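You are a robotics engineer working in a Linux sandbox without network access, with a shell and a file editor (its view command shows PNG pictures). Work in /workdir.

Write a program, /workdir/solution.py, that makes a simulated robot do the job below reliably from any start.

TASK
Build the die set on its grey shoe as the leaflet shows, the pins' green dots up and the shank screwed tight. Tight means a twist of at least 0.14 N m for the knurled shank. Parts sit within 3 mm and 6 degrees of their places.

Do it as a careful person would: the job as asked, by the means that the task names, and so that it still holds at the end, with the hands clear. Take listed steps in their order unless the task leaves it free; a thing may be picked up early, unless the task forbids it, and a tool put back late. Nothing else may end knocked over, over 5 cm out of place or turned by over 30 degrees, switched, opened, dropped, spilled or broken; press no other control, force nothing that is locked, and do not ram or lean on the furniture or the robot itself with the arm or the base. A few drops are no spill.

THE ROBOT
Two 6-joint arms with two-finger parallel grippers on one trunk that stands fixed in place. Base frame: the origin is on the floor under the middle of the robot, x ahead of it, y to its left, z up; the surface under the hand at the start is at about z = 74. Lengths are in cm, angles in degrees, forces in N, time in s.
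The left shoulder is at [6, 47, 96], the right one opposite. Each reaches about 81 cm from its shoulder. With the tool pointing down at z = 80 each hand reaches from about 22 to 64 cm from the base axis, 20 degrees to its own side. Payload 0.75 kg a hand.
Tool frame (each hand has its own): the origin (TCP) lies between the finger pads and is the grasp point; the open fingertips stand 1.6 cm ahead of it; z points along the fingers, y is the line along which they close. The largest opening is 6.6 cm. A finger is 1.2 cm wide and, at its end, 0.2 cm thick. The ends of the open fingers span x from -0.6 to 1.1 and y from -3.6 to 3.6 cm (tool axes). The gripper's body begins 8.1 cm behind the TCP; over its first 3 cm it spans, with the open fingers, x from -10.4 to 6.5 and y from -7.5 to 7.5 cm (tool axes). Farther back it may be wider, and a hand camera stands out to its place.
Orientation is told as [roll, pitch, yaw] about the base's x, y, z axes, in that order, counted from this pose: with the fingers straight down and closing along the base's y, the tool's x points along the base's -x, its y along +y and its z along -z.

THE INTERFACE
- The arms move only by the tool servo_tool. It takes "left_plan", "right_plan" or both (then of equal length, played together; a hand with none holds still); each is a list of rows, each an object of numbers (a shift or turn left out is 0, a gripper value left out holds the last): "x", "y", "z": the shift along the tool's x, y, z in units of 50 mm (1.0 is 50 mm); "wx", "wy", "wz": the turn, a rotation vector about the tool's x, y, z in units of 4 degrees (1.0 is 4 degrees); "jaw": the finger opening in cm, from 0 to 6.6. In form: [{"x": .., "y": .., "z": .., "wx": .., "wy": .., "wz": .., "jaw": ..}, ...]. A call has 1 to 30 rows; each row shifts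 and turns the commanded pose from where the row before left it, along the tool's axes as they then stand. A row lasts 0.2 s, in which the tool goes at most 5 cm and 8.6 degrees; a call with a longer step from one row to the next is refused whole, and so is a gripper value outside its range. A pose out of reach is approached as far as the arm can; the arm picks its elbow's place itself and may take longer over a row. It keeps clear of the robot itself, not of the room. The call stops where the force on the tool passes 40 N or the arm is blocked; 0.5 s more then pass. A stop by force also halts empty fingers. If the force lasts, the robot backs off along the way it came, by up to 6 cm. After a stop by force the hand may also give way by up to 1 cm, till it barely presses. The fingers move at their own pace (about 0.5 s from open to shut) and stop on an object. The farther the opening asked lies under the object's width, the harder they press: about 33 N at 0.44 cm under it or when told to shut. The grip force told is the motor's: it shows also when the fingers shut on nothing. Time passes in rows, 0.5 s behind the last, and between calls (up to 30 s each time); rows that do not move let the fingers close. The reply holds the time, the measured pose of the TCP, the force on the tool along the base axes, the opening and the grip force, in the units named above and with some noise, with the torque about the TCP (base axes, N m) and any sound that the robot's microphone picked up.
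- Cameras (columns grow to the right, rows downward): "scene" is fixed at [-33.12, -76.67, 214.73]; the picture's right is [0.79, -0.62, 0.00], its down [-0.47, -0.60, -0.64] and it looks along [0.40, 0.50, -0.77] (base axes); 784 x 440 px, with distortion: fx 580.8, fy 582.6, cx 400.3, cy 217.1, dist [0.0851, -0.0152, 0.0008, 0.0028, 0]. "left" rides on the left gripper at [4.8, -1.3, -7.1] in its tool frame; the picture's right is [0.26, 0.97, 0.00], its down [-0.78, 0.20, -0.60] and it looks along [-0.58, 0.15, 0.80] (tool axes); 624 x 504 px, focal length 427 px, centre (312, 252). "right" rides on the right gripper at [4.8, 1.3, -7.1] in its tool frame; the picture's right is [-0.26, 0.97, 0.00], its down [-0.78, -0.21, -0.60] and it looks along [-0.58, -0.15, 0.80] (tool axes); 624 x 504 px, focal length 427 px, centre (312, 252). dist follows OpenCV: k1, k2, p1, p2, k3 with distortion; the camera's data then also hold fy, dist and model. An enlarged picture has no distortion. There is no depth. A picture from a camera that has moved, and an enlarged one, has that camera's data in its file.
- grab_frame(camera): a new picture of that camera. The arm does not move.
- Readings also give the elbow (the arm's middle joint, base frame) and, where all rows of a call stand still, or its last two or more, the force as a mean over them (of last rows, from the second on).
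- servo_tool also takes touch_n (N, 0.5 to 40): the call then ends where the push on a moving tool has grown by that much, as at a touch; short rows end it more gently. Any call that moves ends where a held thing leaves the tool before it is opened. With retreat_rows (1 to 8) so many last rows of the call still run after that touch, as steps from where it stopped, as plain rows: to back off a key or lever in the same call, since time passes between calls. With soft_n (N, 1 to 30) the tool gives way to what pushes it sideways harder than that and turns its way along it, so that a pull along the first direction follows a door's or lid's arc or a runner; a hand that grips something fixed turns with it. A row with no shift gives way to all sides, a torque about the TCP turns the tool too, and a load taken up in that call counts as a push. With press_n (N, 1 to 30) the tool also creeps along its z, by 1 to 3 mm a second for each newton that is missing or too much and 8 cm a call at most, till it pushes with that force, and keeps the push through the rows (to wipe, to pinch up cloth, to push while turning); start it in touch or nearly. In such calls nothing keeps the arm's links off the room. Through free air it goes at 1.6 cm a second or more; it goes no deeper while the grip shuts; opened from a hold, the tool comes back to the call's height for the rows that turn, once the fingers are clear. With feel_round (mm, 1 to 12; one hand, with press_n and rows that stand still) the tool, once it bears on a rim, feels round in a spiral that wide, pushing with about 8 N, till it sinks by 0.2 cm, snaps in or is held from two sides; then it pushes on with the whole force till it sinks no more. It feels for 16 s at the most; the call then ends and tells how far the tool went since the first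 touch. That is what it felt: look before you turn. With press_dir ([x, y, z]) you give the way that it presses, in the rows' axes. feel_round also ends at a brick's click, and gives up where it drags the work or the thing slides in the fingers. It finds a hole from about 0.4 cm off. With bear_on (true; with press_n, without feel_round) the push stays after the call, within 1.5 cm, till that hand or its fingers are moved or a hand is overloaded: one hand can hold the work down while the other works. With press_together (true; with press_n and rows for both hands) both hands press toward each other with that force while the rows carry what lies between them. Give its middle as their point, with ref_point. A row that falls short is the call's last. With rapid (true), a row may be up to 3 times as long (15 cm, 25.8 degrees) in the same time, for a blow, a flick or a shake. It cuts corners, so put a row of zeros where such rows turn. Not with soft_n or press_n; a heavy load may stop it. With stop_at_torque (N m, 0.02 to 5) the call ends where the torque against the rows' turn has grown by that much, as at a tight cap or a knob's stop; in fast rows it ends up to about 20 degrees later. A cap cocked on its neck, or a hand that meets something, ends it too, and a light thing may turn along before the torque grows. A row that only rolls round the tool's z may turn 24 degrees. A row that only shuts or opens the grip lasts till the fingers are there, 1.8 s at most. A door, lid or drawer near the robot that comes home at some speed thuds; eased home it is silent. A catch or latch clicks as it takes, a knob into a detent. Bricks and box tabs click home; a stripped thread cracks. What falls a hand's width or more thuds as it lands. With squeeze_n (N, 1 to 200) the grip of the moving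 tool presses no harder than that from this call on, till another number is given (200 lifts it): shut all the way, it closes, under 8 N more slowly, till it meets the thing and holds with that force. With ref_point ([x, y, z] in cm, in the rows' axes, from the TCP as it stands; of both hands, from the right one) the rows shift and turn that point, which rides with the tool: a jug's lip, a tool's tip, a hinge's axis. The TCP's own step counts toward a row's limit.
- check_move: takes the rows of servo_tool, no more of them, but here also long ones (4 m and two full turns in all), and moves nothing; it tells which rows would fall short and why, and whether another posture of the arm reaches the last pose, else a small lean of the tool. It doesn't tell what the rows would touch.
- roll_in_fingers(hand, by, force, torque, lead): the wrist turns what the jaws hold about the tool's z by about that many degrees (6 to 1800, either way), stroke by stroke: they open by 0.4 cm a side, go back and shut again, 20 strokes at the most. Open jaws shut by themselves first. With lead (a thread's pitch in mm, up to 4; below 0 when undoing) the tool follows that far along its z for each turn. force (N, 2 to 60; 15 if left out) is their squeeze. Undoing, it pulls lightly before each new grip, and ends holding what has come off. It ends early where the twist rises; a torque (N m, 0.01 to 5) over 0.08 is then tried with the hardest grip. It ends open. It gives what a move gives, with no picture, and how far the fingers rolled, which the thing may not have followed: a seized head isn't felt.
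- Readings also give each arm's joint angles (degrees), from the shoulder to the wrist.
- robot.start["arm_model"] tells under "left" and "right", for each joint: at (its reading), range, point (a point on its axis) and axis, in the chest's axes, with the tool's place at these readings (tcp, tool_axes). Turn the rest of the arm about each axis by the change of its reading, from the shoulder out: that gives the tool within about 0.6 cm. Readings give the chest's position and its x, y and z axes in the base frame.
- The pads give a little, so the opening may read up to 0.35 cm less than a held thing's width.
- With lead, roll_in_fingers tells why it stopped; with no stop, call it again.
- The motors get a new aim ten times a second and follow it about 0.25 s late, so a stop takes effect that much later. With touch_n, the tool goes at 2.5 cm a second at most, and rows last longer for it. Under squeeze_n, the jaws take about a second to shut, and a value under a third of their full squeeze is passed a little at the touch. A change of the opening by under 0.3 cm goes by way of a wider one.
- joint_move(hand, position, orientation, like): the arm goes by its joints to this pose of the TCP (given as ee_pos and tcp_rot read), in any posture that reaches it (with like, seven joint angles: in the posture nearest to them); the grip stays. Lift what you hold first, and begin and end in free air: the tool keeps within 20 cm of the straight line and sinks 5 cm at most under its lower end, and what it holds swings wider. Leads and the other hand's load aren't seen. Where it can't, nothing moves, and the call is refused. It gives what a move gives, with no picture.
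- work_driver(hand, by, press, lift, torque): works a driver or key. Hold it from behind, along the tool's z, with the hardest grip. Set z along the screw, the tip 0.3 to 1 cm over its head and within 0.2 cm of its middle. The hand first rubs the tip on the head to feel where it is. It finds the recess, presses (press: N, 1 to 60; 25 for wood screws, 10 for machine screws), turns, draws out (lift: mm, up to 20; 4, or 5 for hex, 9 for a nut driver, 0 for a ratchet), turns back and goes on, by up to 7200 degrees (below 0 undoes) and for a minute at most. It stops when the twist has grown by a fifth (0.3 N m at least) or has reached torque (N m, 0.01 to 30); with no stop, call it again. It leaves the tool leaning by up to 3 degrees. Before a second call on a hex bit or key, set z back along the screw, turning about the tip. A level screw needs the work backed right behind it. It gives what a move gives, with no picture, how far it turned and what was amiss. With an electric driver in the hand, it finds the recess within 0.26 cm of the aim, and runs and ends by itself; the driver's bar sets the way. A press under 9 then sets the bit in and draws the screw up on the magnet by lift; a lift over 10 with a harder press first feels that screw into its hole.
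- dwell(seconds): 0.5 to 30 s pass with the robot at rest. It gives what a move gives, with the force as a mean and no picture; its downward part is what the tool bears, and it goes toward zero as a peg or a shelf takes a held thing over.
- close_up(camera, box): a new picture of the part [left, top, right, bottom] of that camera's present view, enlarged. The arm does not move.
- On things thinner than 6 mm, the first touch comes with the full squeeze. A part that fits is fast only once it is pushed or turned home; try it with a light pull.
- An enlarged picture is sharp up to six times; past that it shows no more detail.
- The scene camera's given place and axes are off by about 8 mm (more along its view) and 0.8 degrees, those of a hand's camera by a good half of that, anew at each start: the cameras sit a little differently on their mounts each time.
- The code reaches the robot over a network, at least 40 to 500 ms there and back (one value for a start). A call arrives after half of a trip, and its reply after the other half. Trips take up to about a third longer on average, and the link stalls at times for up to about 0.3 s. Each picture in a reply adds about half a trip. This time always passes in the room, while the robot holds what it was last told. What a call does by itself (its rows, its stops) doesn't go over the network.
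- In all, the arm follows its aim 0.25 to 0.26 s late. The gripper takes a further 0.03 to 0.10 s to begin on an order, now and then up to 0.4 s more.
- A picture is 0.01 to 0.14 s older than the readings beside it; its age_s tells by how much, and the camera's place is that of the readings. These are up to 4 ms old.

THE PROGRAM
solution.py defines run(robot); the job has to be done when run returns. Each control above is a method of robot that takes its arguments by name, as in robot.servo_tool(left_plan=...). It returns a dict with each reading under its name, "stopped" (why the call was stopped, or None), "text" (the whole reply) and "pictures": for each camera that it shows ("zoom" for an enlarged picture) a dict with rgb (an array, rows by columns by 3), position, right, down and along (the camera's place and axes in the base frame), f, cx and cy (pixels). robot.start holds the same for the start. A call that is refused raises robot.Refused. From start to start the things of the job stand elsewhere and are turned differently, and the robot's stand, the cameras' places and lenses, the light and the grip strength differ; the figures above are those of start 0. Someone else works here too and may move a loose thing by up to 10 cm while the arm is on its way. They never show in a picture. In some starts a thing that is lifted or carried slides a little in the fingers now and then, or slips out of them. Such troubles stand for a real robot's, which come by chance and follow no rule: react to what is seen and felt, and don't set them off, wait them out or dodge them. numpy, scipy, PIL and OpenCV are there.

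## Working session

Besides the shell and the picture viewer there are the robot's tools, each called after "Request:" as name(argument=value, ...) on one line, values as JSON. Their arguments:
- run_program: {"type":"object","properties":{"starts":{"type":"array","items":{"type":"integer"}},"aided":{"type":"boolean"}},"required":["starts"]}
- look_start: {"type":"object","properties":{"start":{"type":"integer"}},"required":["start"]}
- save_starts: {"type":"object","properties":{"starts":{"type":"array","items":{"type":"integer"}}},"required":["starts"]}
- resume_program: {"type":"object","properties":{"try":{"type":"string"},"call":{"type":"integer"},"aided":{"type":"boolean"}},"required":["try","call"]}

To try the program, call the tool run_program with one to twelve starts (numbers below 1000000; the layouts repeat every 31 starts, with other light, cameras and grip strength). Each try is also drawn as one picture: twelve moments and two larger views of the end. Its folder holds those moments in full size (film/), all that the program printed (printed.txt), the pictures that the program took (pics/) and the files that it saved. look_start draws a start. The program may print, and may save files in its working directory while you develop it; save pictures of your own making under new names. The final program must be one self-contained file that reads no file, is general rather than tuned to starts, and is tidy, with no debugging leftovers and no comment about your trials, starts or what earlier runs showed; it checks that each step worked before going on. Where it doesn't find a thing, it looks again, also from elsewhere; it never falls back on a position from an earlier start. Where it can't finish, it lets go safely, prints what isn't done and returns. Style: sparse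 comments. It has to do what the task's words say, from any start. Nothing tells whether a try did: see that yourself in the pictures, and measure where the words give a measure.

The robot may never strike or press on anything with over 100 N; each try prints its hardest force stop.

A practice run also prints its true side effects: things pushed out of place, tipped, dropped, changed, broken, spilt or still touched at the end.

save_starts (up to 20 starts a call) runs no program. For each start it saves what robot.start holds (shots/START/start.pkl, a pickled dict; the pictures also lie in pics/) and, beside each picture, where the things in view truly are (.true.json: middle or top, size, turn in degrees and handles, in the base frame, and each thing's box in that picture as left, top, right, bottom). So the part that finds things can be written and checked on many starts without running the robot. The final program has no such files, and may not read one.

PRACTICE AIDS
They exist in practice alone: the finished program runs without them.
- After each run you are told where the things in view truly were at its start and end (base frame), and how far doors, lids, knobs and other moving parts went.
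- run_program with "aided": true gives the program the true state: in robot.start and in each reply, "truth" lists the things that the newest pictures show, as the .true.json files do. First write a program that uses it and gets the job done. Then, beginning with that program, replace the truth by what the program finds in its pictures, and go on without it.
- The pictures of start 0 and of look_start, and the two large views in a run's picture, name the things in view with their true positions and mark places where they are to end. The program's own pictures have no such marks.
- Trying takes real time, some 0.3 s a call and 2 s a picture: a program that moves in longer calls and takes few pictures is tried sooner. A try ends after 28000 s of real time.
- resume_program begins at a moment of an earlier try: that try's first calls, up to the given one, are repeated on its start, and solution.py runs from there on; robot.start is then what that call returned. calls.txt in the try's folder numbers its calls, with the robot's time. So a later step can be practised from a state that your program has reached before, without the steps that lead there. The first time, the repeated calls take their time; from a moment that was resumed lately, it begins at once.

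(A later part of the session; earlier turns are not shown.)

```bash
cd /workdir; cat src/a_*.py src/b_*.py
```

```text
"""Builds the die set: finds the parts with the hand cameras and sets them in one by one."""
import collections
import itertools

import cv2
import numpy as np

DEG = np.pi / 180
UP = np.array([0.0, 0.0, 1.0])
DOWN = np.diag([-1.0, 1.0, -1.0])
TABLE = 74.0


class Trouble(Exception):
    """A step did not work out."""


# ---------------------------------------------------------------- geometry

def norm(v):
    return np.linalg.norm(v, axis=-1)


def unit(v):
    v = np.asarray(v, float)
    return v / np.maximum(norm(v), 1e-12)[..., None]


def rot(v):
    return cv2.Rodrigues(np.array(v, float))[0]


def turn_of(R):
    return cv2.Rodrigues(np.ascontiguousarray(R[:3, :3]))[0].ravel()


def rot_y(a):
    return rot([0, a, 0])


def rot_z(a):
    return rot([0, 0, a])


def swing(a, b):
    """The shortest rotation that takes the direction a to b."""
    c = np.cross(a, b)
    return rot(unit(c) * np.arctan2(norm(c), np.dot(a, b)))


def wrap(a, period=2 * np.pi):
    return (a + period / 2) % period - period / 2


def pose(p, R=None):
    T = np.eye(4)
    T[:3, 3] = p
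    if R is not None:
        T[:3, :3] = R
    return T


def inv(T):
    return pose(-T[:3, :3].T @ T[:3, 3], T[:3, :3].T)


def apply(T, X):
    return np.asarray(X, float) @ T[:3, :3].T + T[:3, 3]


def shifted(T, d):
    return pose(T[:3, 3] + d, T[:3, :3])


def nudged(T, d):
    """T shifted by d[:3] and turned about its own origin by d[3:]."""
    return pose(T[:3, 3] + d[:3], rot(d[3:6]) @ T[:3, :3])


def gap(A, B):
    """The nudge that takes A to B."""
    return np.r_[B[:3, 3] - A[:3, 3], turn_of(B[:3, :3] @ A[:3, :3].T)]


def yaw_of(T):
    return np.arctan2(T[1, 0], T[0, 0])


def lean_of(T):
    return np.arccos(np.clip(T[2, 2], -1, 1))


def hand_axes(heading, lean=0.0):
    """Fingers down, leaning outward along the heading, closing level."""
    return rot_z(heading) @ rot_y(-lean) @ DOWN


# ---------------------------------------------------------------- the parts

class Shape:
    """A part, upright, with its origin in the middle of its foot.

    drums: (r, z0, z1); box: (half length, half width, height); bores: (x, y, r, floor);
    rings: round edges (x, y, r, z[, fillet]); patch: a ring (r0, r1, z) of the part's colour;
    flank: the first drum's colour; lying: by how many degrees the part leans when it lies on its side.
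    """

    def __init__(self, colour, patch, drums=(), box=None, bores=(), rings=(), flank=None, lying=90):
        self.colour, self.patch, self.drums = colour, patch, drums
        self.box, self.bores, self.rings = box, bores, rings
        self.flank, self.lying = flank or colour, lying
        self.height = max([d[2] for d in drums] + [box[2] if box else 0])
        self.radius = np.hypot(*box[:2]) if box else max(d[0] for d in drums)
        self.span = np.hypot(self.radius, self.height / 2)
        hull = [(r * np.cos(a), r * np.sin(a), z) for r, z0, z1 in drums
                for z in np.linspace(z0, z1, 2 + int(z1 - z0) // 2) for a in np.arange(12) * 30 * DEG]
        if box:
            hull += itertools.product(np.linspace(-box[0], box[0], 9), (-box[1], 0, box[1]), (0, box[2]))
        self.hull = np.array(hull)

    def resting(self, xy, level=TABLE, lean=0.0, yaw=0.0):
        """Its pose with the middle over xy and the lowest point on that level."""
        R = rot_z(yaw) @ rot_y(lean)
        return pose([*(xy - R[:2, 2] * self.height / 2), level - (self.hull @ R[2]).min()], R)

    def distance(self, X):
        """About how far the points lie outside the part, bores filled."""
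        r, z = np.hypot(X[..., 0], X[..., 1]), X[..., 2]
        outs = [(r - R, np.maximum(z0 - z, z - z1)) for R, z0, z1 in self.drums]
        if self.box:
            a, b, h = self.box
            outs.append((np.maximum(abs(X[..., 0]) - a, abs(X[..., 1]) - b), np.maximum(-z, z - h)))
        return np.min([np.maximum(*out) for out in outs], axis=0)

    def holds(self, X, grow):
        inside = self.distance(X) < grow
        for x, y, r, floor in self.bores:
            inside &= (np.hypot(X[..., 0] - x, X[..., 1] - y) > r - grow) | (X[..., 2] < floor + grow)
        return inside

    def edges(self, eye, step):
        """Points and tangents along each edge or outline that may show from the eye."""
        found = []

        def line(a, b):
            a, b = np.array(a, float), np.array(b, float)
            n = max(2, int(norm(b - a) / step))
            found.append((a + (b - a) * ((np.arange(n) + 0.5) / n)[:, None], np.tile(unit(b - a), (n, 1))))

        for x, y, r, z, *fillet in self.rings:
            phi = np.linspace(0, 2 * np.pi, max(12, int(2 * np.pi * r / step)), endpoint=False)
            out = np.c_[np.cos(phi), np.sin(phi), 0 * phi]
            X, along = r * out + [x, y, z], np.cross(UP, out)
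            if fillet:
                n = unit(np.cross(along, X - eye))
                n *= np.sign((n * (out + UP)).sum(1))[:, None]
                rim = (n[:, 2] > 0) & ((n * out).sum(1) > 0)
                X, along = (X + fillet[0] * n)[rim], along[rim]
            found.append((X, along))
        for r, z0, z1 in (d for d in self.drums if d[2] - d[1] > 0.7):
            half = np.arccos(min(1.0, r / (np.hypot(*eye[:2]) + 1e-9)))
            for phi in np.arctan2(eye[1], eye[0]) + np.array([half, -half]):
                line([r * np.cos(phi), r * np.sin(phi), z0 + 0.1], [r * np.cos(phi), r * np.sin(phi), z1 - 0.1])
        if self.box:
            a, b, h = self.box
            corners = np.array([(a, b), (-a, b), (-a, -b), (a, -b)])
            facing = [eye[1] > b, eye[0] < -a, eye[1] < -b, eye[0] > a]
            for i, (p, q) in enumerate(zip(corners, np.roll(corners, -1, 0))):
                line([*p, h], [*q, h])
                if facing[i]:
                    line([*p, 0.03], [*q, 0.03])
                if facing[i] or facing[i - 1]:
                    line([*p, 0.1], [*p, h - 0.1])
        return found

    def patch_points(self):
        r0, r1, z = self.patch
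        k = np.arange(90)
        r = np.sqrt(r0 ** 2 + (r1 ** 2 - r0 ** 2) * (k + 0.5) / len(k))
        X = np.c_[r * np.cos(2.4 * k), r * np.sin(2.4 * k), np.full(len(k), z)]
        return X[self.holds(X - 0.2 * UP, -0.1)] if self.box else X

    def flank_points(self):
        r, z0, z1 = self.drums[0]
        k = np.arange(90)
        return np.c_[r * np.cos(2.4 * k), r * np.sin(2.4 * k), z0 + (z1 - z0) * (k + 0.5) / len(k)]


PIN_X, ROW_Y, POST_Y = 5.6, 1.7, -3.1
SHOE_BORES = [(-PIN_X, ROW_Y, 1.1, 0.5), (PIN_X, ROW_Y, 1.1, 0.5), (0, ROW_Y, 1.21, 1.5), (0, POST_Y, 0.59, 1.3)]
SHAPES = {
    "shoe": Shape("slate", (0, 9, 2.45), box=(8.48, 4.98, 2.45), bores=SHOE_BORES,
                  rings=[(x, y, r, 2.36) for x, y, r, _ in SHOE_BORES]),
    "holder": Shape("white", (0, 9, 3.96), box=(9.0, 2.5, 3.96), bores=[(0, 0, 0.64, 1.0)],
                    rings=[(0, 0, 0.64, 3.89)]),
    "plate": Shape("steel", (1.5, 8, 1.36), box=(8.0, 2.5, 1.36), drums=[(1.3, 1.4, 2.26)],
                   bores=[(-PIN_X, 0, 1.51, -1), (PIN_X, 0, 1.51, -1), (0, 0, 0.55, -1)],
                   rings=[(-PIN_X, 0, 1.51, 1.27), (PIN_X, 0, 1.51, 1.27), (0, 0, 0.55, 2.19), (0, 0, 1.3, 2.24)]),
    "button": Shape("steel", (0.6, 1.4, 2.0), drums=[(1.49, 0.9, 1.98), (1.19, 0, 0.9)], bores=[(0, 0, 0.41, -1)],
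                    rings=[(0, 0, 1.47, 1.96), (0, 0, 1.49, 0.91), (0, 0, 0.41, 1.92), (0, 0, 1.17, 0.05),
                           (0, 0, 0.41, 0.02)], flank="sheen"),
    "post": Shape("red", (0, 0.8, 3.3), drums=[(0.89, 1.1, 3.26), (0.58, 0, 1.1)],
                  rings=[(0, 0, 0.87, 3.22), (0, 0, 0.88, 1.14), (0, 0, 0.55, 0.05)]),
    "pin": Shape("green", (0, 0.38, 7.2), drums=[(1.09, 0, 6.65), (0.6, 6.65, 7.2)], flank="sheen",
                 rings=[(0, 0, 0.47, 7.19), (0, 0, 1.08, 0.05), (0, 0, 0.58, 6.66, 0.5), (0, 0, 1.1, 1.75)]),
    "spring": Shape("blue", (1.25, 1.6, 2.2), drums=[(1.66, 0, 2.18)], bores=[(0, 0, 1.2, -1)],
                    rings=[(0, 0, 1.67, 2.15), (0, 0, 1.19, 2.17), (0, 0, 1.65, 0.02), (0, 0, 1.22, 0.03)]),
    "bush": Shape("brass", (1.15, 1.45, 2.0), drums=[(1.83, 0, 0.48), (1.49, 0.48, 1.9)], bores=[(0, 0, 1.11, -1)],
                  rings=[(0, 0, 1.47, 1.84), (0, 0, 1.11, 1.9), (0, 0, 1.83, 0.45), (0, 0, 1.82, 0.03),
                         (0, 0, 1.11, 0.11)], lying=103.5),
    "punch": Shape("black", (0, 0.8, 4.9), drums=[(0.89, 3.74, 4.87), (0.54, 1.4, 3.74), (0.39, 0, 1.4)],
                   rings=[(0, 0, 0.88, 4.84), (0, 0, 0.87, 3.76), (0, 0, 0.39, 0.02)], lying=82.5),
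    "shank": Shape("black", (0, 0.9, 4.85), drums=[(1.77, 0, 2.62), (0.97, 2.62, 4.83)],
                   rings=[(0, 0, 0.96, 4.78), (0, 0, 1.76, 2.59), (0, 0, 1.76, 0.08), (0, 0, 1.45, 0)], lying=110),
}


class Body:
    """A part with its pose T, its slot in the map's state and, once built in, its seat on the shoe."""

    def __init__(self, kind, T):
        self.kind, self.shape, self.T = kind, SHAPES[kind], T
        self.slot, self.seat = None, None
        self.score, self.fit, self.misses, self.checked = 0.0, 0.0, 0, False

    @property
    def xy(self):
        return self.middle[:2]

    @property
    def middle(self):
        return apply(self.T, [0, 0, self.shape.height / 2])

    @property
    def hull(self):
        return apply(self.T, self.shape.hull)

    @property
    def glints(self):
        """Whether it lies on the bench with highlights that outshine its outline."""
        return self.kind in ("pin", "button", "punch") and abs(self.T[2, 2]) < 0.6 and self.middle[2] < TABLE + 2.8

    def finish(self):
        """The colour by which it is known as it stands or lies, and points of it that have that colour."""
        if lean_of(self.T) < 35 * DEG or self.shape.box:
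            return self.shape.colour, self.shape.patch_points()
        return self.shape.flank, self.shape.flank_points()

    def distance(self, X):
        return self.shape.distance(apply(inv(self.T), X))

    def turned(self, angle):
        """Its pose after a turn about the upright through its middle."""
        return pose(self.middle, rot_z(angle)) @ shifted(self.T, -self.middle)

    def reversed(self):
        """Its pose with the two ends changed over."""
        return self.T @ pose(self.shape.height * UP, DOWN)

    def hides(self, eye, X, grow):
        """Which of the points it covers, seen from the eye."""
        reach = self.shape.span + 0.3
        ray, hidden = unit(eye - X), np.zeros(len(X), bool)
        nearest = ((self.middle - X) * ray).sum(1)
        half = np.sqrt(np.maximum(reach ** 2 - norm(X + ray * nearest[:, None] - self.middle) ** 2, 0))
        near = (half > 0) & (nearest + half > 0.1)
        if near.any():
            start, end = np.maximum(nearest - half, 0.08)[near], (nearest + half)[near]
            t = start[:, None] + (end - start)[:, None] * np.linspace(0, 1, 28) ** 1.6
            P = X[near, None] + ray[near, None] * t[..., None]
            hidden[near] = self.shape.holds(apply(inv(self.T), P), grow).any(1)
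        return hidden
```

```bash
cd /workdir; cat src/c_*.py src/d_*.py
```

```text
# ---------------------------------------------------------------- pictures

TIP_Z = 1.62
PAD = np.array([0.24, 0.0, TIP_Z - 0.3])
# A finger's outline, with y counted outward from its tip's inner edge.
FINGER_LINES = np.array([[(-0.25, 0, TIP_Z), (0.72, 0, TIP_Z)], [(-1.92, 0.45, -3), (-0.25, 0, TIP_Z)],
                         [(0.72, 0.22, TIP_Z), (1.46, 1.78, -2)]])
# The finger's faces as rows (a, b, c, d): inside, a x + b y + c (z - TIP_Z) + d < 0.
FINGER_FACES = np.array([(0, 0, 1, 0), (0, -1, -0.097, 0), (0, 1, 0.44, -0.22),
                         (-1, 0, 0.362, -0.25), (1, 0, 0.225, -0.72)])


def ramp(x, a, b):
    return np.clip((x - a) / (b - a), 0, 1)


def sample(image, uv):
    uv = uv.astype(np.float32)
    return cv2.remap(image, uv[..., 0], uv[..., 1], cv2.INTER_LINEAR, borderMode=cv2.BORDER_REPLICATE)


class View:
    """A hand camera's picture, with the best guess T of where the camera was."""

    def __init__(self, picture, mount, jaw, tint=None):
        self.rgb = cv2.GaussianBlur(picture["rgb"].astype(np.float32), (0, 0), 0.8)
        self.f, self.centre = picture["f"], np.array([picture["cx"], picture["cy"]]) - 0.5
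        self.size = np.array(self.rgb.shape[1::-1])
        u, _, v = np.linalg.svd(np.array([picture["right"], picture["down"], picture["along"]], float).T)
        self.told = pose(picture["position"], u @ v)
        self.T, self.mount, self.jaw = self.told, mount, jaw
        hue = np.log(self.rgb + 8)
        self.tones = {False: np.log(self.rgb + 25), True: 2.5 * hue - 2.4 * hue.mean(2, keepdims=True)}
        self.tint = self.bench_tint(tint)
        self.colours, self.grains = {}, {}

    @property
    def eye(self):
        return self.T[:3, 3]

    @property
    def tool(self):
        return self.T @ inv(self.mount)

    def chroma(self):
        r, g, b = np.log(self.rgb + 6).transpose(2, 0, 1)
        return np.dstack([r - g, b - g, g])

    def bench_tint(self, earlier):
        """The bench's chroma and brightness, against which all colours are judged."""
        c = self.chroma()[::4, ::4].reshape(-1, 3)
        green = (c[:, 0] + c[:, 1] < -0.24) & (c[:, 0] + c[:, 1] > -0.8) & (c[:, 2] > 3.9)
        green &= abs(c[:, 0] - c[:, 1]) < 0.6
        if green.mean() < 0.04 and earlier is not None:
            return earlier
        return np.median(c[green] if green.any() else c, axis=0)

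    def colour(self, name):
        """How much each pixel looks like the named finish, from 0 to 1."""
        if not self.colours:
            a, b, light = (self.chroma() - self.tint).astype(np.float32).transpose(2, 0, 1)
            grey = ramp(a + b, 0.16, 0.3) * ramp(abs(a - b), 0.55, 0.35) * ramp(a + b, 1.1, 0.85)
            self.colours = {
                "blue": ramp(b - a, 0.45, 0.75) * ramp(b, 0.25, 0.45),
                "red": ramp(a, 0.6, 0.85) * ramp(b, -0.2, 0.0),
                "brass": ramp(a - b, 0.25, 0.5) * ramp(a, 0.12, 0.25) * ramp(b, 0.1, -0.05),
                "green": ramp(-a, 0.08, 0.25) * ramp(b, 0.15, 0.03),
                "black": ramp(light, -0.25, -0.55) * ramp(abs(a - b), 0.55, 0.35) * ramp(a + b, 0.05, 0.2),
                "slate": grey * ramp(light, 0.3, 0.0) * ramp(light, -1.9, -1.5) * ramp(b - a, -0.08, 0.0),
                "white": grey * ramp(light, -0.3, 0.0),
                "steel": grey * ramp(light, -1.0, -0.6),
                "sheen": ramp(a + b, 0.05, 0.16) * ramp(abs(a - b), 0.5, 0.3) * ramp(light, -1.0, -0.6),
                "bench": ramp(np.hypot(a, b), 0.2, 0.12) * ramp(light, -1.3, -0.9),
            }
        return self.colours[name]

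    def project(self, X):
        c = apply(inv(self.T), X)
        return self.f * c[..., :2] / np.maximum(c[..., 2:], 0.5) + self.centre

    def depth(self, X):
        return (X - self.eye) @ self.T[:3, 2]

    def on_level(self, uv, z):
        """Where the pixels' rays meet the height z."""
        uv = (np.asarray(uv, float) - self.centre) / self.f
        ray = np.concatenate([uv, np.ones_like(uv[..., :1])], -1) @ self.T[:3, :3].T
        return self.eye + ray * (z - self.eye[2]) / np.minimum(ray[..., 2:], -0.05)

    def shows(self, X, margin=0.08):
        """Which points lie in the picture and not behind a finger."""
        uv = self.project(X)
        seen = (uv > 3).all(1) & (uv < self.size - 4).all(1) & (self.depth(X) > 1)
        eye, P = self.mount[:3, 3], apply(inv(self.tool), X)
        for side in (1, -1):
            a, b = ((Q * [1, side, 1] - [0, self.jaw / 2, TIP_Z]) @ FINGER_FACES[:, :3].T
                    + FINGER_FACES[:, 3] - margin for Q in (eye, P))
            t = a / np.where(abs(a - b) < 1e-9, 1e-9, a - b)
            enters, leaves = np.where(a > b, t, 0).max(1), np.where(a < b, t, 1).min(1)
            seen &= np.maximum(enters, 0) >= np.minimum(leaves, 1)
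        return seen

    def visible(self, body, X, others):
        seen = self.shows(X)
        for other in [body] + [o for o in others if o is not body]:
            if seen.any():
                seen[seen] = ~other.hides(self.eye, X[seen], -0.045 if other is body else 0.03)
        return seen

    def normals(self, X, along):
        """The pixels of edge points, the edges' normals there and how little they are foreshortened."""
        uv = self.project(X)
        t = (self.project(X + 0.01 * along) - uv) * 100
        return uv, unit(t)[:, ::-1] * [1, -1], norm(t) * self.depth(X) / self.f

    def outline(self, body, others=()):
        """The body's visible edge points and tangents, in its own axes."""
        step = np.clip(4 * self.depth(body.middle) / self.f, 0.15, 0.4) * (1.5 if body.shape.box else 1)
        X, along = map(np.vstack, zip(*body.shape.edges(apply(inv(body.T), self.eye), step)))
        W = apply(body.T, X)
        keep = self.visible(body, W, others) & (self.normals(W, along @ body.T[:3, :3].T)[2] > 0.2)
        return X[keep], along[keep]

    def find_edges(self, tone, uv, n, spread):
        """How far along each normal the likeliest edge lies, and how clear it is (0 to 1)."""
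        k = np.arange(-np.ceil(2.5 * spread) - 2, np.ceil(2.5 * spread) + 2.1, 0.5)
        line, side = uv[:, None] + n[:, None] * k[:, None], (n[:, ::-1] * [1, -1])[:, None]
        profile = sum(sample(tone, line + s * side) for s in (-2, -1, 0, 1, 2)) / 5
        slope = profile[:, 3:] - profile[:, :-3]
        mean = slope.mean(2, keepdims=True)
        power = np.sqrt(mean[..., 0] ** 2 + 2 * ((slope - mean) ** 2).sum(2)) / 1.5
        a, b, c = power[:, :-2], power[:, 1:-1], power[:, 2:]
        at = k[1:-4] + 0.75 + 0.25 * np.clip((c - a) / np.maximum(2 * b - a - c, 1e-6), -1, 1)
        merit = np.where((b >= a) & (b > c), np.maximum(b - 0.006, 0), 0) ** 0.7 * np.exp(-0.5 * (at / spread) ** 2)
        best = np.arange(len(uv)), merit.argmax(1)
        return at[best], ramp(b[best], 0.008, 0.035) * (merit[best] > 0)

    def pulls(self, body, outline, spread):
        """Weighted rows (points, gradients, misses) that draw an outline onto the picture's edges."""
        X = apply(body.T, outline[0])
        uv, n, _ = self.normals(X, outline[1] @ body.T[:3, :3].T)
        spread = max(spread, 0.12 * body.glints * self.f / self.depth(body.middle))
        miss, clear = self.find_edges(self.tones[body.glints], uv, n, spread)
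        z = self.depth(X)
        g = np.c_[n, -(n * (uv - self.centre)).sum(1) / self.f] @ self.T[:3, :3].T * (self.f / z)[:, None]
        noise = np.hypot(0.25 * spread, 0.02 * self.f / z)
        fits = clear / (1 + (miss / (1.5 * noise)) ** 2) ** 2
        share = min(1.0, (36 if body.shape.box else 14) / len(X))
        w = np.sqrt(fits * share) / noise
        return X, g * w[:, None], miss * w, float(np.mean(clear * (abs(miss) < 2 * noise)))

    def grain(self, scale, by_hue=False):
        """The picture's edges at that scale, as the cosine and sine of twice their angle."""
        if (scale, by_hue) not in self.grains:
            tone = cv2.resize(self.tones[by_hue], None, fx=scale, fy=scale, interpolation=cv2.INTER_AREA)
            gx, gy = (cv2.Sobel(tone, cv2.CV_32F, i, 1 - i) / 8 for i in (1, 0))
            xx, yy, xy = (gx * gx).mean(2), (gy * gy).mean(2), (gx * gy).mean(2)
            self.grains[scale, by_hue] = [(xx - yy) / (xx + yy + 6e-4), 2 * xy / (xx + yy + 6e-4)]
        return self.grains[scale, by_hue]

    def search(self, body, reach, others=(), turns=(0.0,), detail=None, by_hue=True):
        """Slides the body's outline and colour over the picture, up to reach pixels, at detail pixels a cm.

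        Gives the best score (0 to 1), the shift in pixels and the turn about the upright.
        """
        X, along = self.outline(body, others)
        if len(X) < 8:
            return 0.0, np.zeros(2), 0.0
        finish, patch = body.finish()
        patch = patch[self.visible(body, apply(body.T, patch), others)]
        detail = detail or (7 if body.shape.box or body.glints else 13)
        scale = min(1.0, 0.05 * max(1, round(20 * detail * self.depth(body.middle) / self.f)))
        colour = cv2.resize(self.colour(finish), None, fx=scale, fy=scale, interpolation=cv2.INTER_AREA)
        r = int(reach * scale) + 1
        maps = [np.pad(m, r + 2) for m in self.grain(scale, by_hue and body.glints) + [colour]]

        def slide(image, uv, weights):
            total = np.zeros((2 * r + 1, 2 * r + 1), np.float32)
            at = np.clip(np.rint((uv + 0.5) * scale - 0.5), -2, np.array(colour.shape[::-1]) + 1).astype(int) + 2
            for (u, v), w in zip(at, weights):
                total += w * image[v:v + 2 * r + 1, u:u + 2 * r + 1]
            return total / max(1, len(at))

        k = np.arange(-r, r + 1) / r
        far = 0.06 * (k[:, None] ** 2 + k ** 2)
        best = (-1.0, np.zeros(2), 0.0)
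        for turn in turns:
            T = body.turned(turn)
            uv, n, _ = self.normals(apply(T, X), along @ T[:3, :3].T)
            score = slide(maps[0], uv, n[:, 0] ** 2 - n[:, 1] ** 2) + slide(maps[1], uv, 2 * n[:, 0] * n[:, 1])
            if len(patch) > 5:
                score *= 0.35 + 0.65 * ramp(slide(maps[2], self.project(apply(T, patch)), np.ones(len(patch))), 0, 0.6)
            v, u = np.unravel_index((score - far).argmax(), score.shape)
            if score[v, u] > best[0]:
                best = (float(score[v, u]), np.array([u - r, v - r]) / scale, turn)
        return best


# ---------------------------------------------------------------- the arms

OPEN = 6.6
# How far each joint's aim leads it when it has just moved, and how far at the most before it moves.
LEAD = np.array([0.17, 0.85, 0.33, 0.15, 0.1, 0.17]) * DEG
STICK = np.array([0.4, 1.1, 0.6, 0.6, 0.5, 0.6]) * DEG
WHOLE_ARM, WRIST, SHOULDER = [1] * 6, [0, 0, 0, 1, 1, 1], [0, 1, 0, 0, 0, 0]
# How far each joint gives, in radians per N cm.
SOFTNESS = DEG / np.array([150, 240, 210, 20, 38, 12])
# Points of the hand that the robot keeps away from its own stand.
KNUCKLES = np.array([(x, y, -8.7) for x in (-1.0, 1.4) for y in (-4.3, 4.3)])
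# What is unknown about an arm: joint zeros, give under weight, base shift, camera mount, the rest.
ZEROS, GIVE, BASE, MOUNT, REST = slice(0, 6), slice(6, 9), slice(9, 12), slice(12, 18), slice(18, 24)
ARM_SPREAD = np.r_[np.array([1, 0.8, 0.8, 2.5, 2.5, 2.5, 0.3, 0.3, 0.4]) * DEG, [0.6] * 3,
                   [0.4] * 3, [0.5 * DEG] * 3, [0.05] * 3, [0.15 * DEG] * 3]


class Arm:
    """One arm: its readings, its aim, and what has been learnt about where it truly is."""

    def __init__(self, robot, side):
        self.robot, self.side = robot, side
        self.sign = 1 if side == "left" else -1
        model = robot.start["arm_model"][side]
        points = np.array(model["point"] + [model["tcp"]])
        self.shoulder = points[1] + robot.start["chest position"]
        self.links = norm(np.diff(points[[1, 3, 5, 7]], axis=0))
        self.take(robot.start)
        self.lead, self.wary = np.zeros(6), 0.0
        self.errors, self.slot = np.zeros(len(ARM_SPREAD)), None
        first = View(robot.start["pictures"][side], np.eye(4), self.jaw)
        self.nominal = pose([4.81, -1.26 * self.sign, -7.09], self.read[:3, :3].T @ first.told[:3, :3])
        self.bias = (first.told @ inv(self.nominal))[:3, 3] - self.read[:3, 3]
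        self.tint, self.looked_from = first.tint, first.told
        self.held, self.grip = None, None

    def take(self, reply):
        roll, pitch, yaw = np.array(reply[self.side + "_tcp_rot"]) * DEG
        self.read = pose(reply[self.side + "_ee_pos"], rot_z(yaw) @ rot_y(pitch) @ rot([roll, 0, 0]) @ DOWN)
        self.jaw = reply[self.side + "_gripper_width"]
        self.force = np.array(reply[self.side + "_wrist_force"])
        self.reply = reply

    def forward(self, q):
        """The tool's pose, and a point on each joint's axis with that axis."""
        axes, R = [], np.eye(3)
        for angle, turn in zip(q, (rot_z, rot_y, rot_y, rot_z, rot_y, rot_z)):
            R = R @ turn(angle)
            axes.append(R)
        elbow = self.shoulder + self.links[0] * axes[1][:, 2]
        wrist = elbow + self.links[1] * axes[2][:, 2]
        return (pose(wrist + self.links[2] * R[:, 2], R), np.array([self.shoulder] * 2 + [elbow] + [wrist] * 3),
                np.array([A[:, i] for A, i in zip(axes, (2, 1, 1, 2, 1, 2))]))

    def joints(self, T):
        upper, fore, hand = self.links
        w = T[:3, 3] - hand * T[:3, 2] - self.shoulder
        bend = np.arccos(np.clip((w @ w - upper ** 2 - fore ** 2) / (2 * upper * fore), -1, 1))
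        swivel = np.arctan2(w[1], w[0])
        lift = np.arctan2(np.hypot(w[0], w[1]), w[2]) - np.arctan2(fore * np.sin(bend), upper + fore * np.cos(bend))
        M = (rot_z(swivel) @ rot_y(lift + bend)).T @ T[:3, :3]
        return np.array([swivel, lift, bend, np.arctan2(M[1, 2], M[0, 2]), np.arccos(np.clip(M[2, 2], -1, 1)),
                         np.arctan2(M[2, 1], -M[2, 0])])

    def jacobian(self, q, point):
        _, points, axes = self.forward(q)
        return np.c_[np.cross(axes, point - points), axes].T

    def error_map(self, read):
        """The matrix that takes the arm's errors to the nudge from the read pose to the true one."""
        q = self.joints(read)
        J = self.jacobian(q, read[:3, 3])
        weight = np.sin([q[1], q[1] + q[2], q[1] + q[2] + q[4]])
        return np.c_[J, J[:, [1, 2, 4]] * weight, np.eye(6)[:, :3], np.zeros((6, 6)), np.eye(6)]

    def true(self, read):
        return nudged(shifted(read, self.bias), self.error_map(read) @ self.errors)

    def reading_for(self, T):
        read = T
        for _ in range(3):
            read = nudged(read, gap(self.true(read), T))
        return read

    @property
    def tool(self):
        return self.true(self.read)

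    @property
    def mount(self):
        return nudged(self.nominal, self.errors[MOUNT])

    def heading_to(self, p):
        return np.arctan2(p[1] - self.shoulder[1], p[0] - self.shoulder[0])

    def spare(self, T):
        """About how many degrees the joints have to spare with the tool truly at T."""
        read = nudged(T, -self.error_map(T) @ self.errors)
        q = self.joints(read) / DEG
        stand = (apply(read, KNUCKLES) @ [1, 0, 0.45]).min() - 59.0 - self.wary
        return min(81 - q[1], (q[2] - 17) / 2.5, 160 - q[2], 110 - abs(q[3]), q[4] - 2, 125 - q[4], 172 - abs(q[5]),
                   4 * stand)

    def within_reach(self, T):
        """The pose drawn toward the shoulder as far as a stretched arm needs."""
        wrist = apply(T, [0, 0, -self.links[2]]) - self.shoulder
        limit = np.sqrt(max((self.links[:2].sum() - 2.5) ** 2 - wrist[2] ** 2, 400))
        return shifted(T, unit(wrist * [1, 1, 0]) * min(0, limit - norm(wrist[:2])))

    def call(self, name, **arguments):
        self.take(getattr(self.robot, name)(**arguments))
        return self.reply

    def send(self, goals, step=4.0, turn=8.0, wait=0, jaw=None, touching=False, **options):
        """Moves from the read pose through the given ones. Gives why the move was stopped, or None."""
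        rows, aim, before = [], self.read, self.joints(self.read)
        for goal in goals:
            d, bends = gap(aim, goal), [self.joints(T)[2] + 0.05 for T in (aim, goal)]
            n = int(max(norm(d[:3]) / step, norm(d[3:]) / DEG / turn, 32 * np.ptp(np.log(bends)) / step)) + 1
            for _ in range(n):
                values = np.r_[d[:3] @ aim[:3, :3] / 5, d[3:] @ aim[:3, :3] / (4 * DEG)] / n
                rows.append(dict(zip(("x", "y", "z", "wx", "wy", "wz"), values.tolist())))
                aim = nudged(aim, d / n)
        rows += [{"x": 0.0} for _ in range(wait)]
        if jaw is not None:
            rows[0]["jaw"] = float(jaw)
        for i in range(0, len(rows), 30):
            stopped = self.call("servo_tool", **{self.side + "_plan": rows[i:i + 30]}, **options)["stopped"]
            if stopped:
                self.lead = np.zeros(6)
                return stopped
        went = wrap(self.joints(self.read) - before)
        self.lead = self.lead + wrap(self.joints(aim) - before) - went
        if not touching:
            self.lead = np.where(abs(went) > 0.25 * DEG, np.sign(went) * LEAD, np.clip(self.lead, -STICK, STICK))
        return None

    def go(self, *poses, **options):
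        """A coarse move through true poses."""
        return self.send([self.reading_for(T) for T in poses], **options)

    def edge_to(self, T, point=PAD, using=WHOLE_ARM, push=0.0, stir=0.0, touching=False, step=1.0):
        """One small move toward the true pose T that allows for the joints' friction.

        It leaves the tool's point pushing down with so many newtons, after stirring it round by so many cm.
        """
        tool, q = self.tool, self.joints(self.read)
        wanted = np.r_[apply(T, point) - apply(tool, point), gap(tool, T)[3:]]
        J = self.jacobian(q, apply(self.read, point))
        weight = np.array([1, 1, 0, 0.1, 0.1, 3] if using is WRIST else
                          [0, 0, 1, 0, 0, 0] if using is SHOULDER else [1, 1, 1, 10, 10, 10])
        A = J * weight[:, None] * using
        dq = np.linalg.solve(A.T @ A + 0.3 * np.eye(6), A.T @ (weight * wanted)) - push * J[2] * SOFTNESS
        moving = ramp(abs(dq), 0.04 * DEG, 0.16 * DEG)
        take_up = moving * np.sign(dq) * LEAD - self.lead
        if not touching:
            take_up[(moving > 0.5) & (abs(dq) < 0.45 * DEG) & (take_up * dq < 0)] = 0
        first, last = (nudged(self.read, self.jacobian(q, self.read[:3, 3]) @ d) for d in (take_up, take_up + dq))
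        goals = [first] if abs(take_up[1]) > 0.5 * DEG and not push else []
        if stir:
            goals += [shifted(last, stir * r * np.array([np.cos(k), np.sin(k), 0]))
                      for k, r in enumerate((0.5, 1, 1, 1, 1, 1, 1, 0.8, 0.6, 0.4, 0.2))]
        return self.send(goals + [last], step=step, turn=3.0, touching=touching)

    def swoop(self, point):
        """How the tool's point moves as the shoulder alone lowers it by a cm."""
        v = self.jacobian(self.joints(self.read), apply(self.read, point))[:3, 1]
        return v / -v[2]

    def settle(self, T, point=PAD, within=0.06, rise=0.15, tries=12):
        """Closes in on the true pose T till the tool's point is that near to it sideways and in height."""
        for attempt in range(tries):
            tool, ease = self.tool, 1 + 0.07 * attempt
            high = (apply(tool, point) - apply(T, point))[2]
            level = abs(high) < rise * ease
            goal = shifted(T, -self.swoop(point) * (high if level else np.clip(high, 0, rise / 2)))
            miss = norm((apply(goal, point) - apply(tool, point))[:2])
            square = norm(gap(tool, T)[3:]) < max(0.7, 5 * within) * DEG * ease
            if level and square and miss < within * ease:
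                return True
            if self.edge_to(goal, point, WRIST if level and square and miss < 0.18 else WHOLE_ARM):
                break
        return False

    def roll(self, angle, step=20 * DEG, **options):
        """Turns the tool about its own axis. Gives why it was stopped, or None."""
        return self.send([self.read @ pose(0, rot_z(angle * k / 3)) for k in (1, 2, 3)], turn=step / DEG, **options)

    def twist(self):
        """The torque with which the wrist turns the tool clockwise, friction included."""
        return -np.mean([self.call("dwell", seconds=0.5)[self.side + "_torque"] for _ in range(3)], axis=0) @ self.read[:3, 2]

    def picture(self):
        view = View(self.robot.grab_frame(camera=self.side)["pictures"][self.side], self.mount, self.jaw, self.tint)
        view.arm, self.tint = self, view.tint
        return view

    def place_camera(self, view):
        """Sets the view's pose by what is known now. Gives its nudge for each of the arm's errors."""
        read = shifted(view.told @ inv(self.nominal), -self.bias)
        tool, J = self.true(read), self.error_map(read)
        view.mount = self.mount
        view.T = tool @ view.mount
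        J[:3] += np.cross(J[3:].T, view.eye - tool[:3, 3]).T
        J[:, MOUNT] = np.kron(np.eye(2), tool[:3, :3])
        return J


def fit_mount(arm, views):
    """The camera's nudge on its mount, with its covariance, from the fingers' outlines."""
    t = np.linspace(0.1, 0.9, 12)[:, None]
    points = np.vstack([a + (b - a) * t for a, b in FINGER_LINES])
    along = np.repeat(unit(FINGER_LINES[:, 1] - FINGER_LINES[:, 0]), len(t), axis=0)
    prior, d = np.diag(ARM_SPREAD[MOUNT] ** -2.0), np.zeros(6)
    for reach in (60, 45, 30, 20, 12, 8, 5, 3, 3):
        H, g = prior.copy(), -prior @ d
        for view, side in itertools.product(views, (1, -1)):
            view.T = nudged(arm.nominal, d)
            X = (points + [0, view.jaw / 2, 0]) * [1, side, 1]
            uv, n, _ = view.normals(X, along * [1, side, 1] * side)
            k = np.arange(-reach, reach + 0.1, 0.25)
            line, width = uv[:, None] + n[:, None] * k[:, None], n[:, None] * (1 + reach / 20)
            inner, outer = (sample(view.rgb, line + s * width)[..., 1] for s in (-1, 1))
            step = (outer - inner) / (outer + inner + 30 if reach > 6 else 150)
            miss, z = k[step.argmax(1)], view.depth(X)
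            good = (step.max(1) > 0.1) & (abs(miss) < reach) & (uv > 4).all(1) & (uv < view.size - 5).all(1)
            G = np.c_[n, -(n * (uv - view.centre)).sum(1) / view.f] @ view.T[:3, :3].T * (view.f / z)[:, None]
            J = -np.c_[G, np.cross(X - view.eye, G)]
            w = good / (1 + (4 * miss / reach) ** 2) / max(1.0, reach / 5) ** 2
            H, g = H + J.T @ (J * w[:, None]), g + J.T @ (w * miss)
        d = d + np.linalg.solve(H, g)
    return d, np.linalg.inv(H)
```

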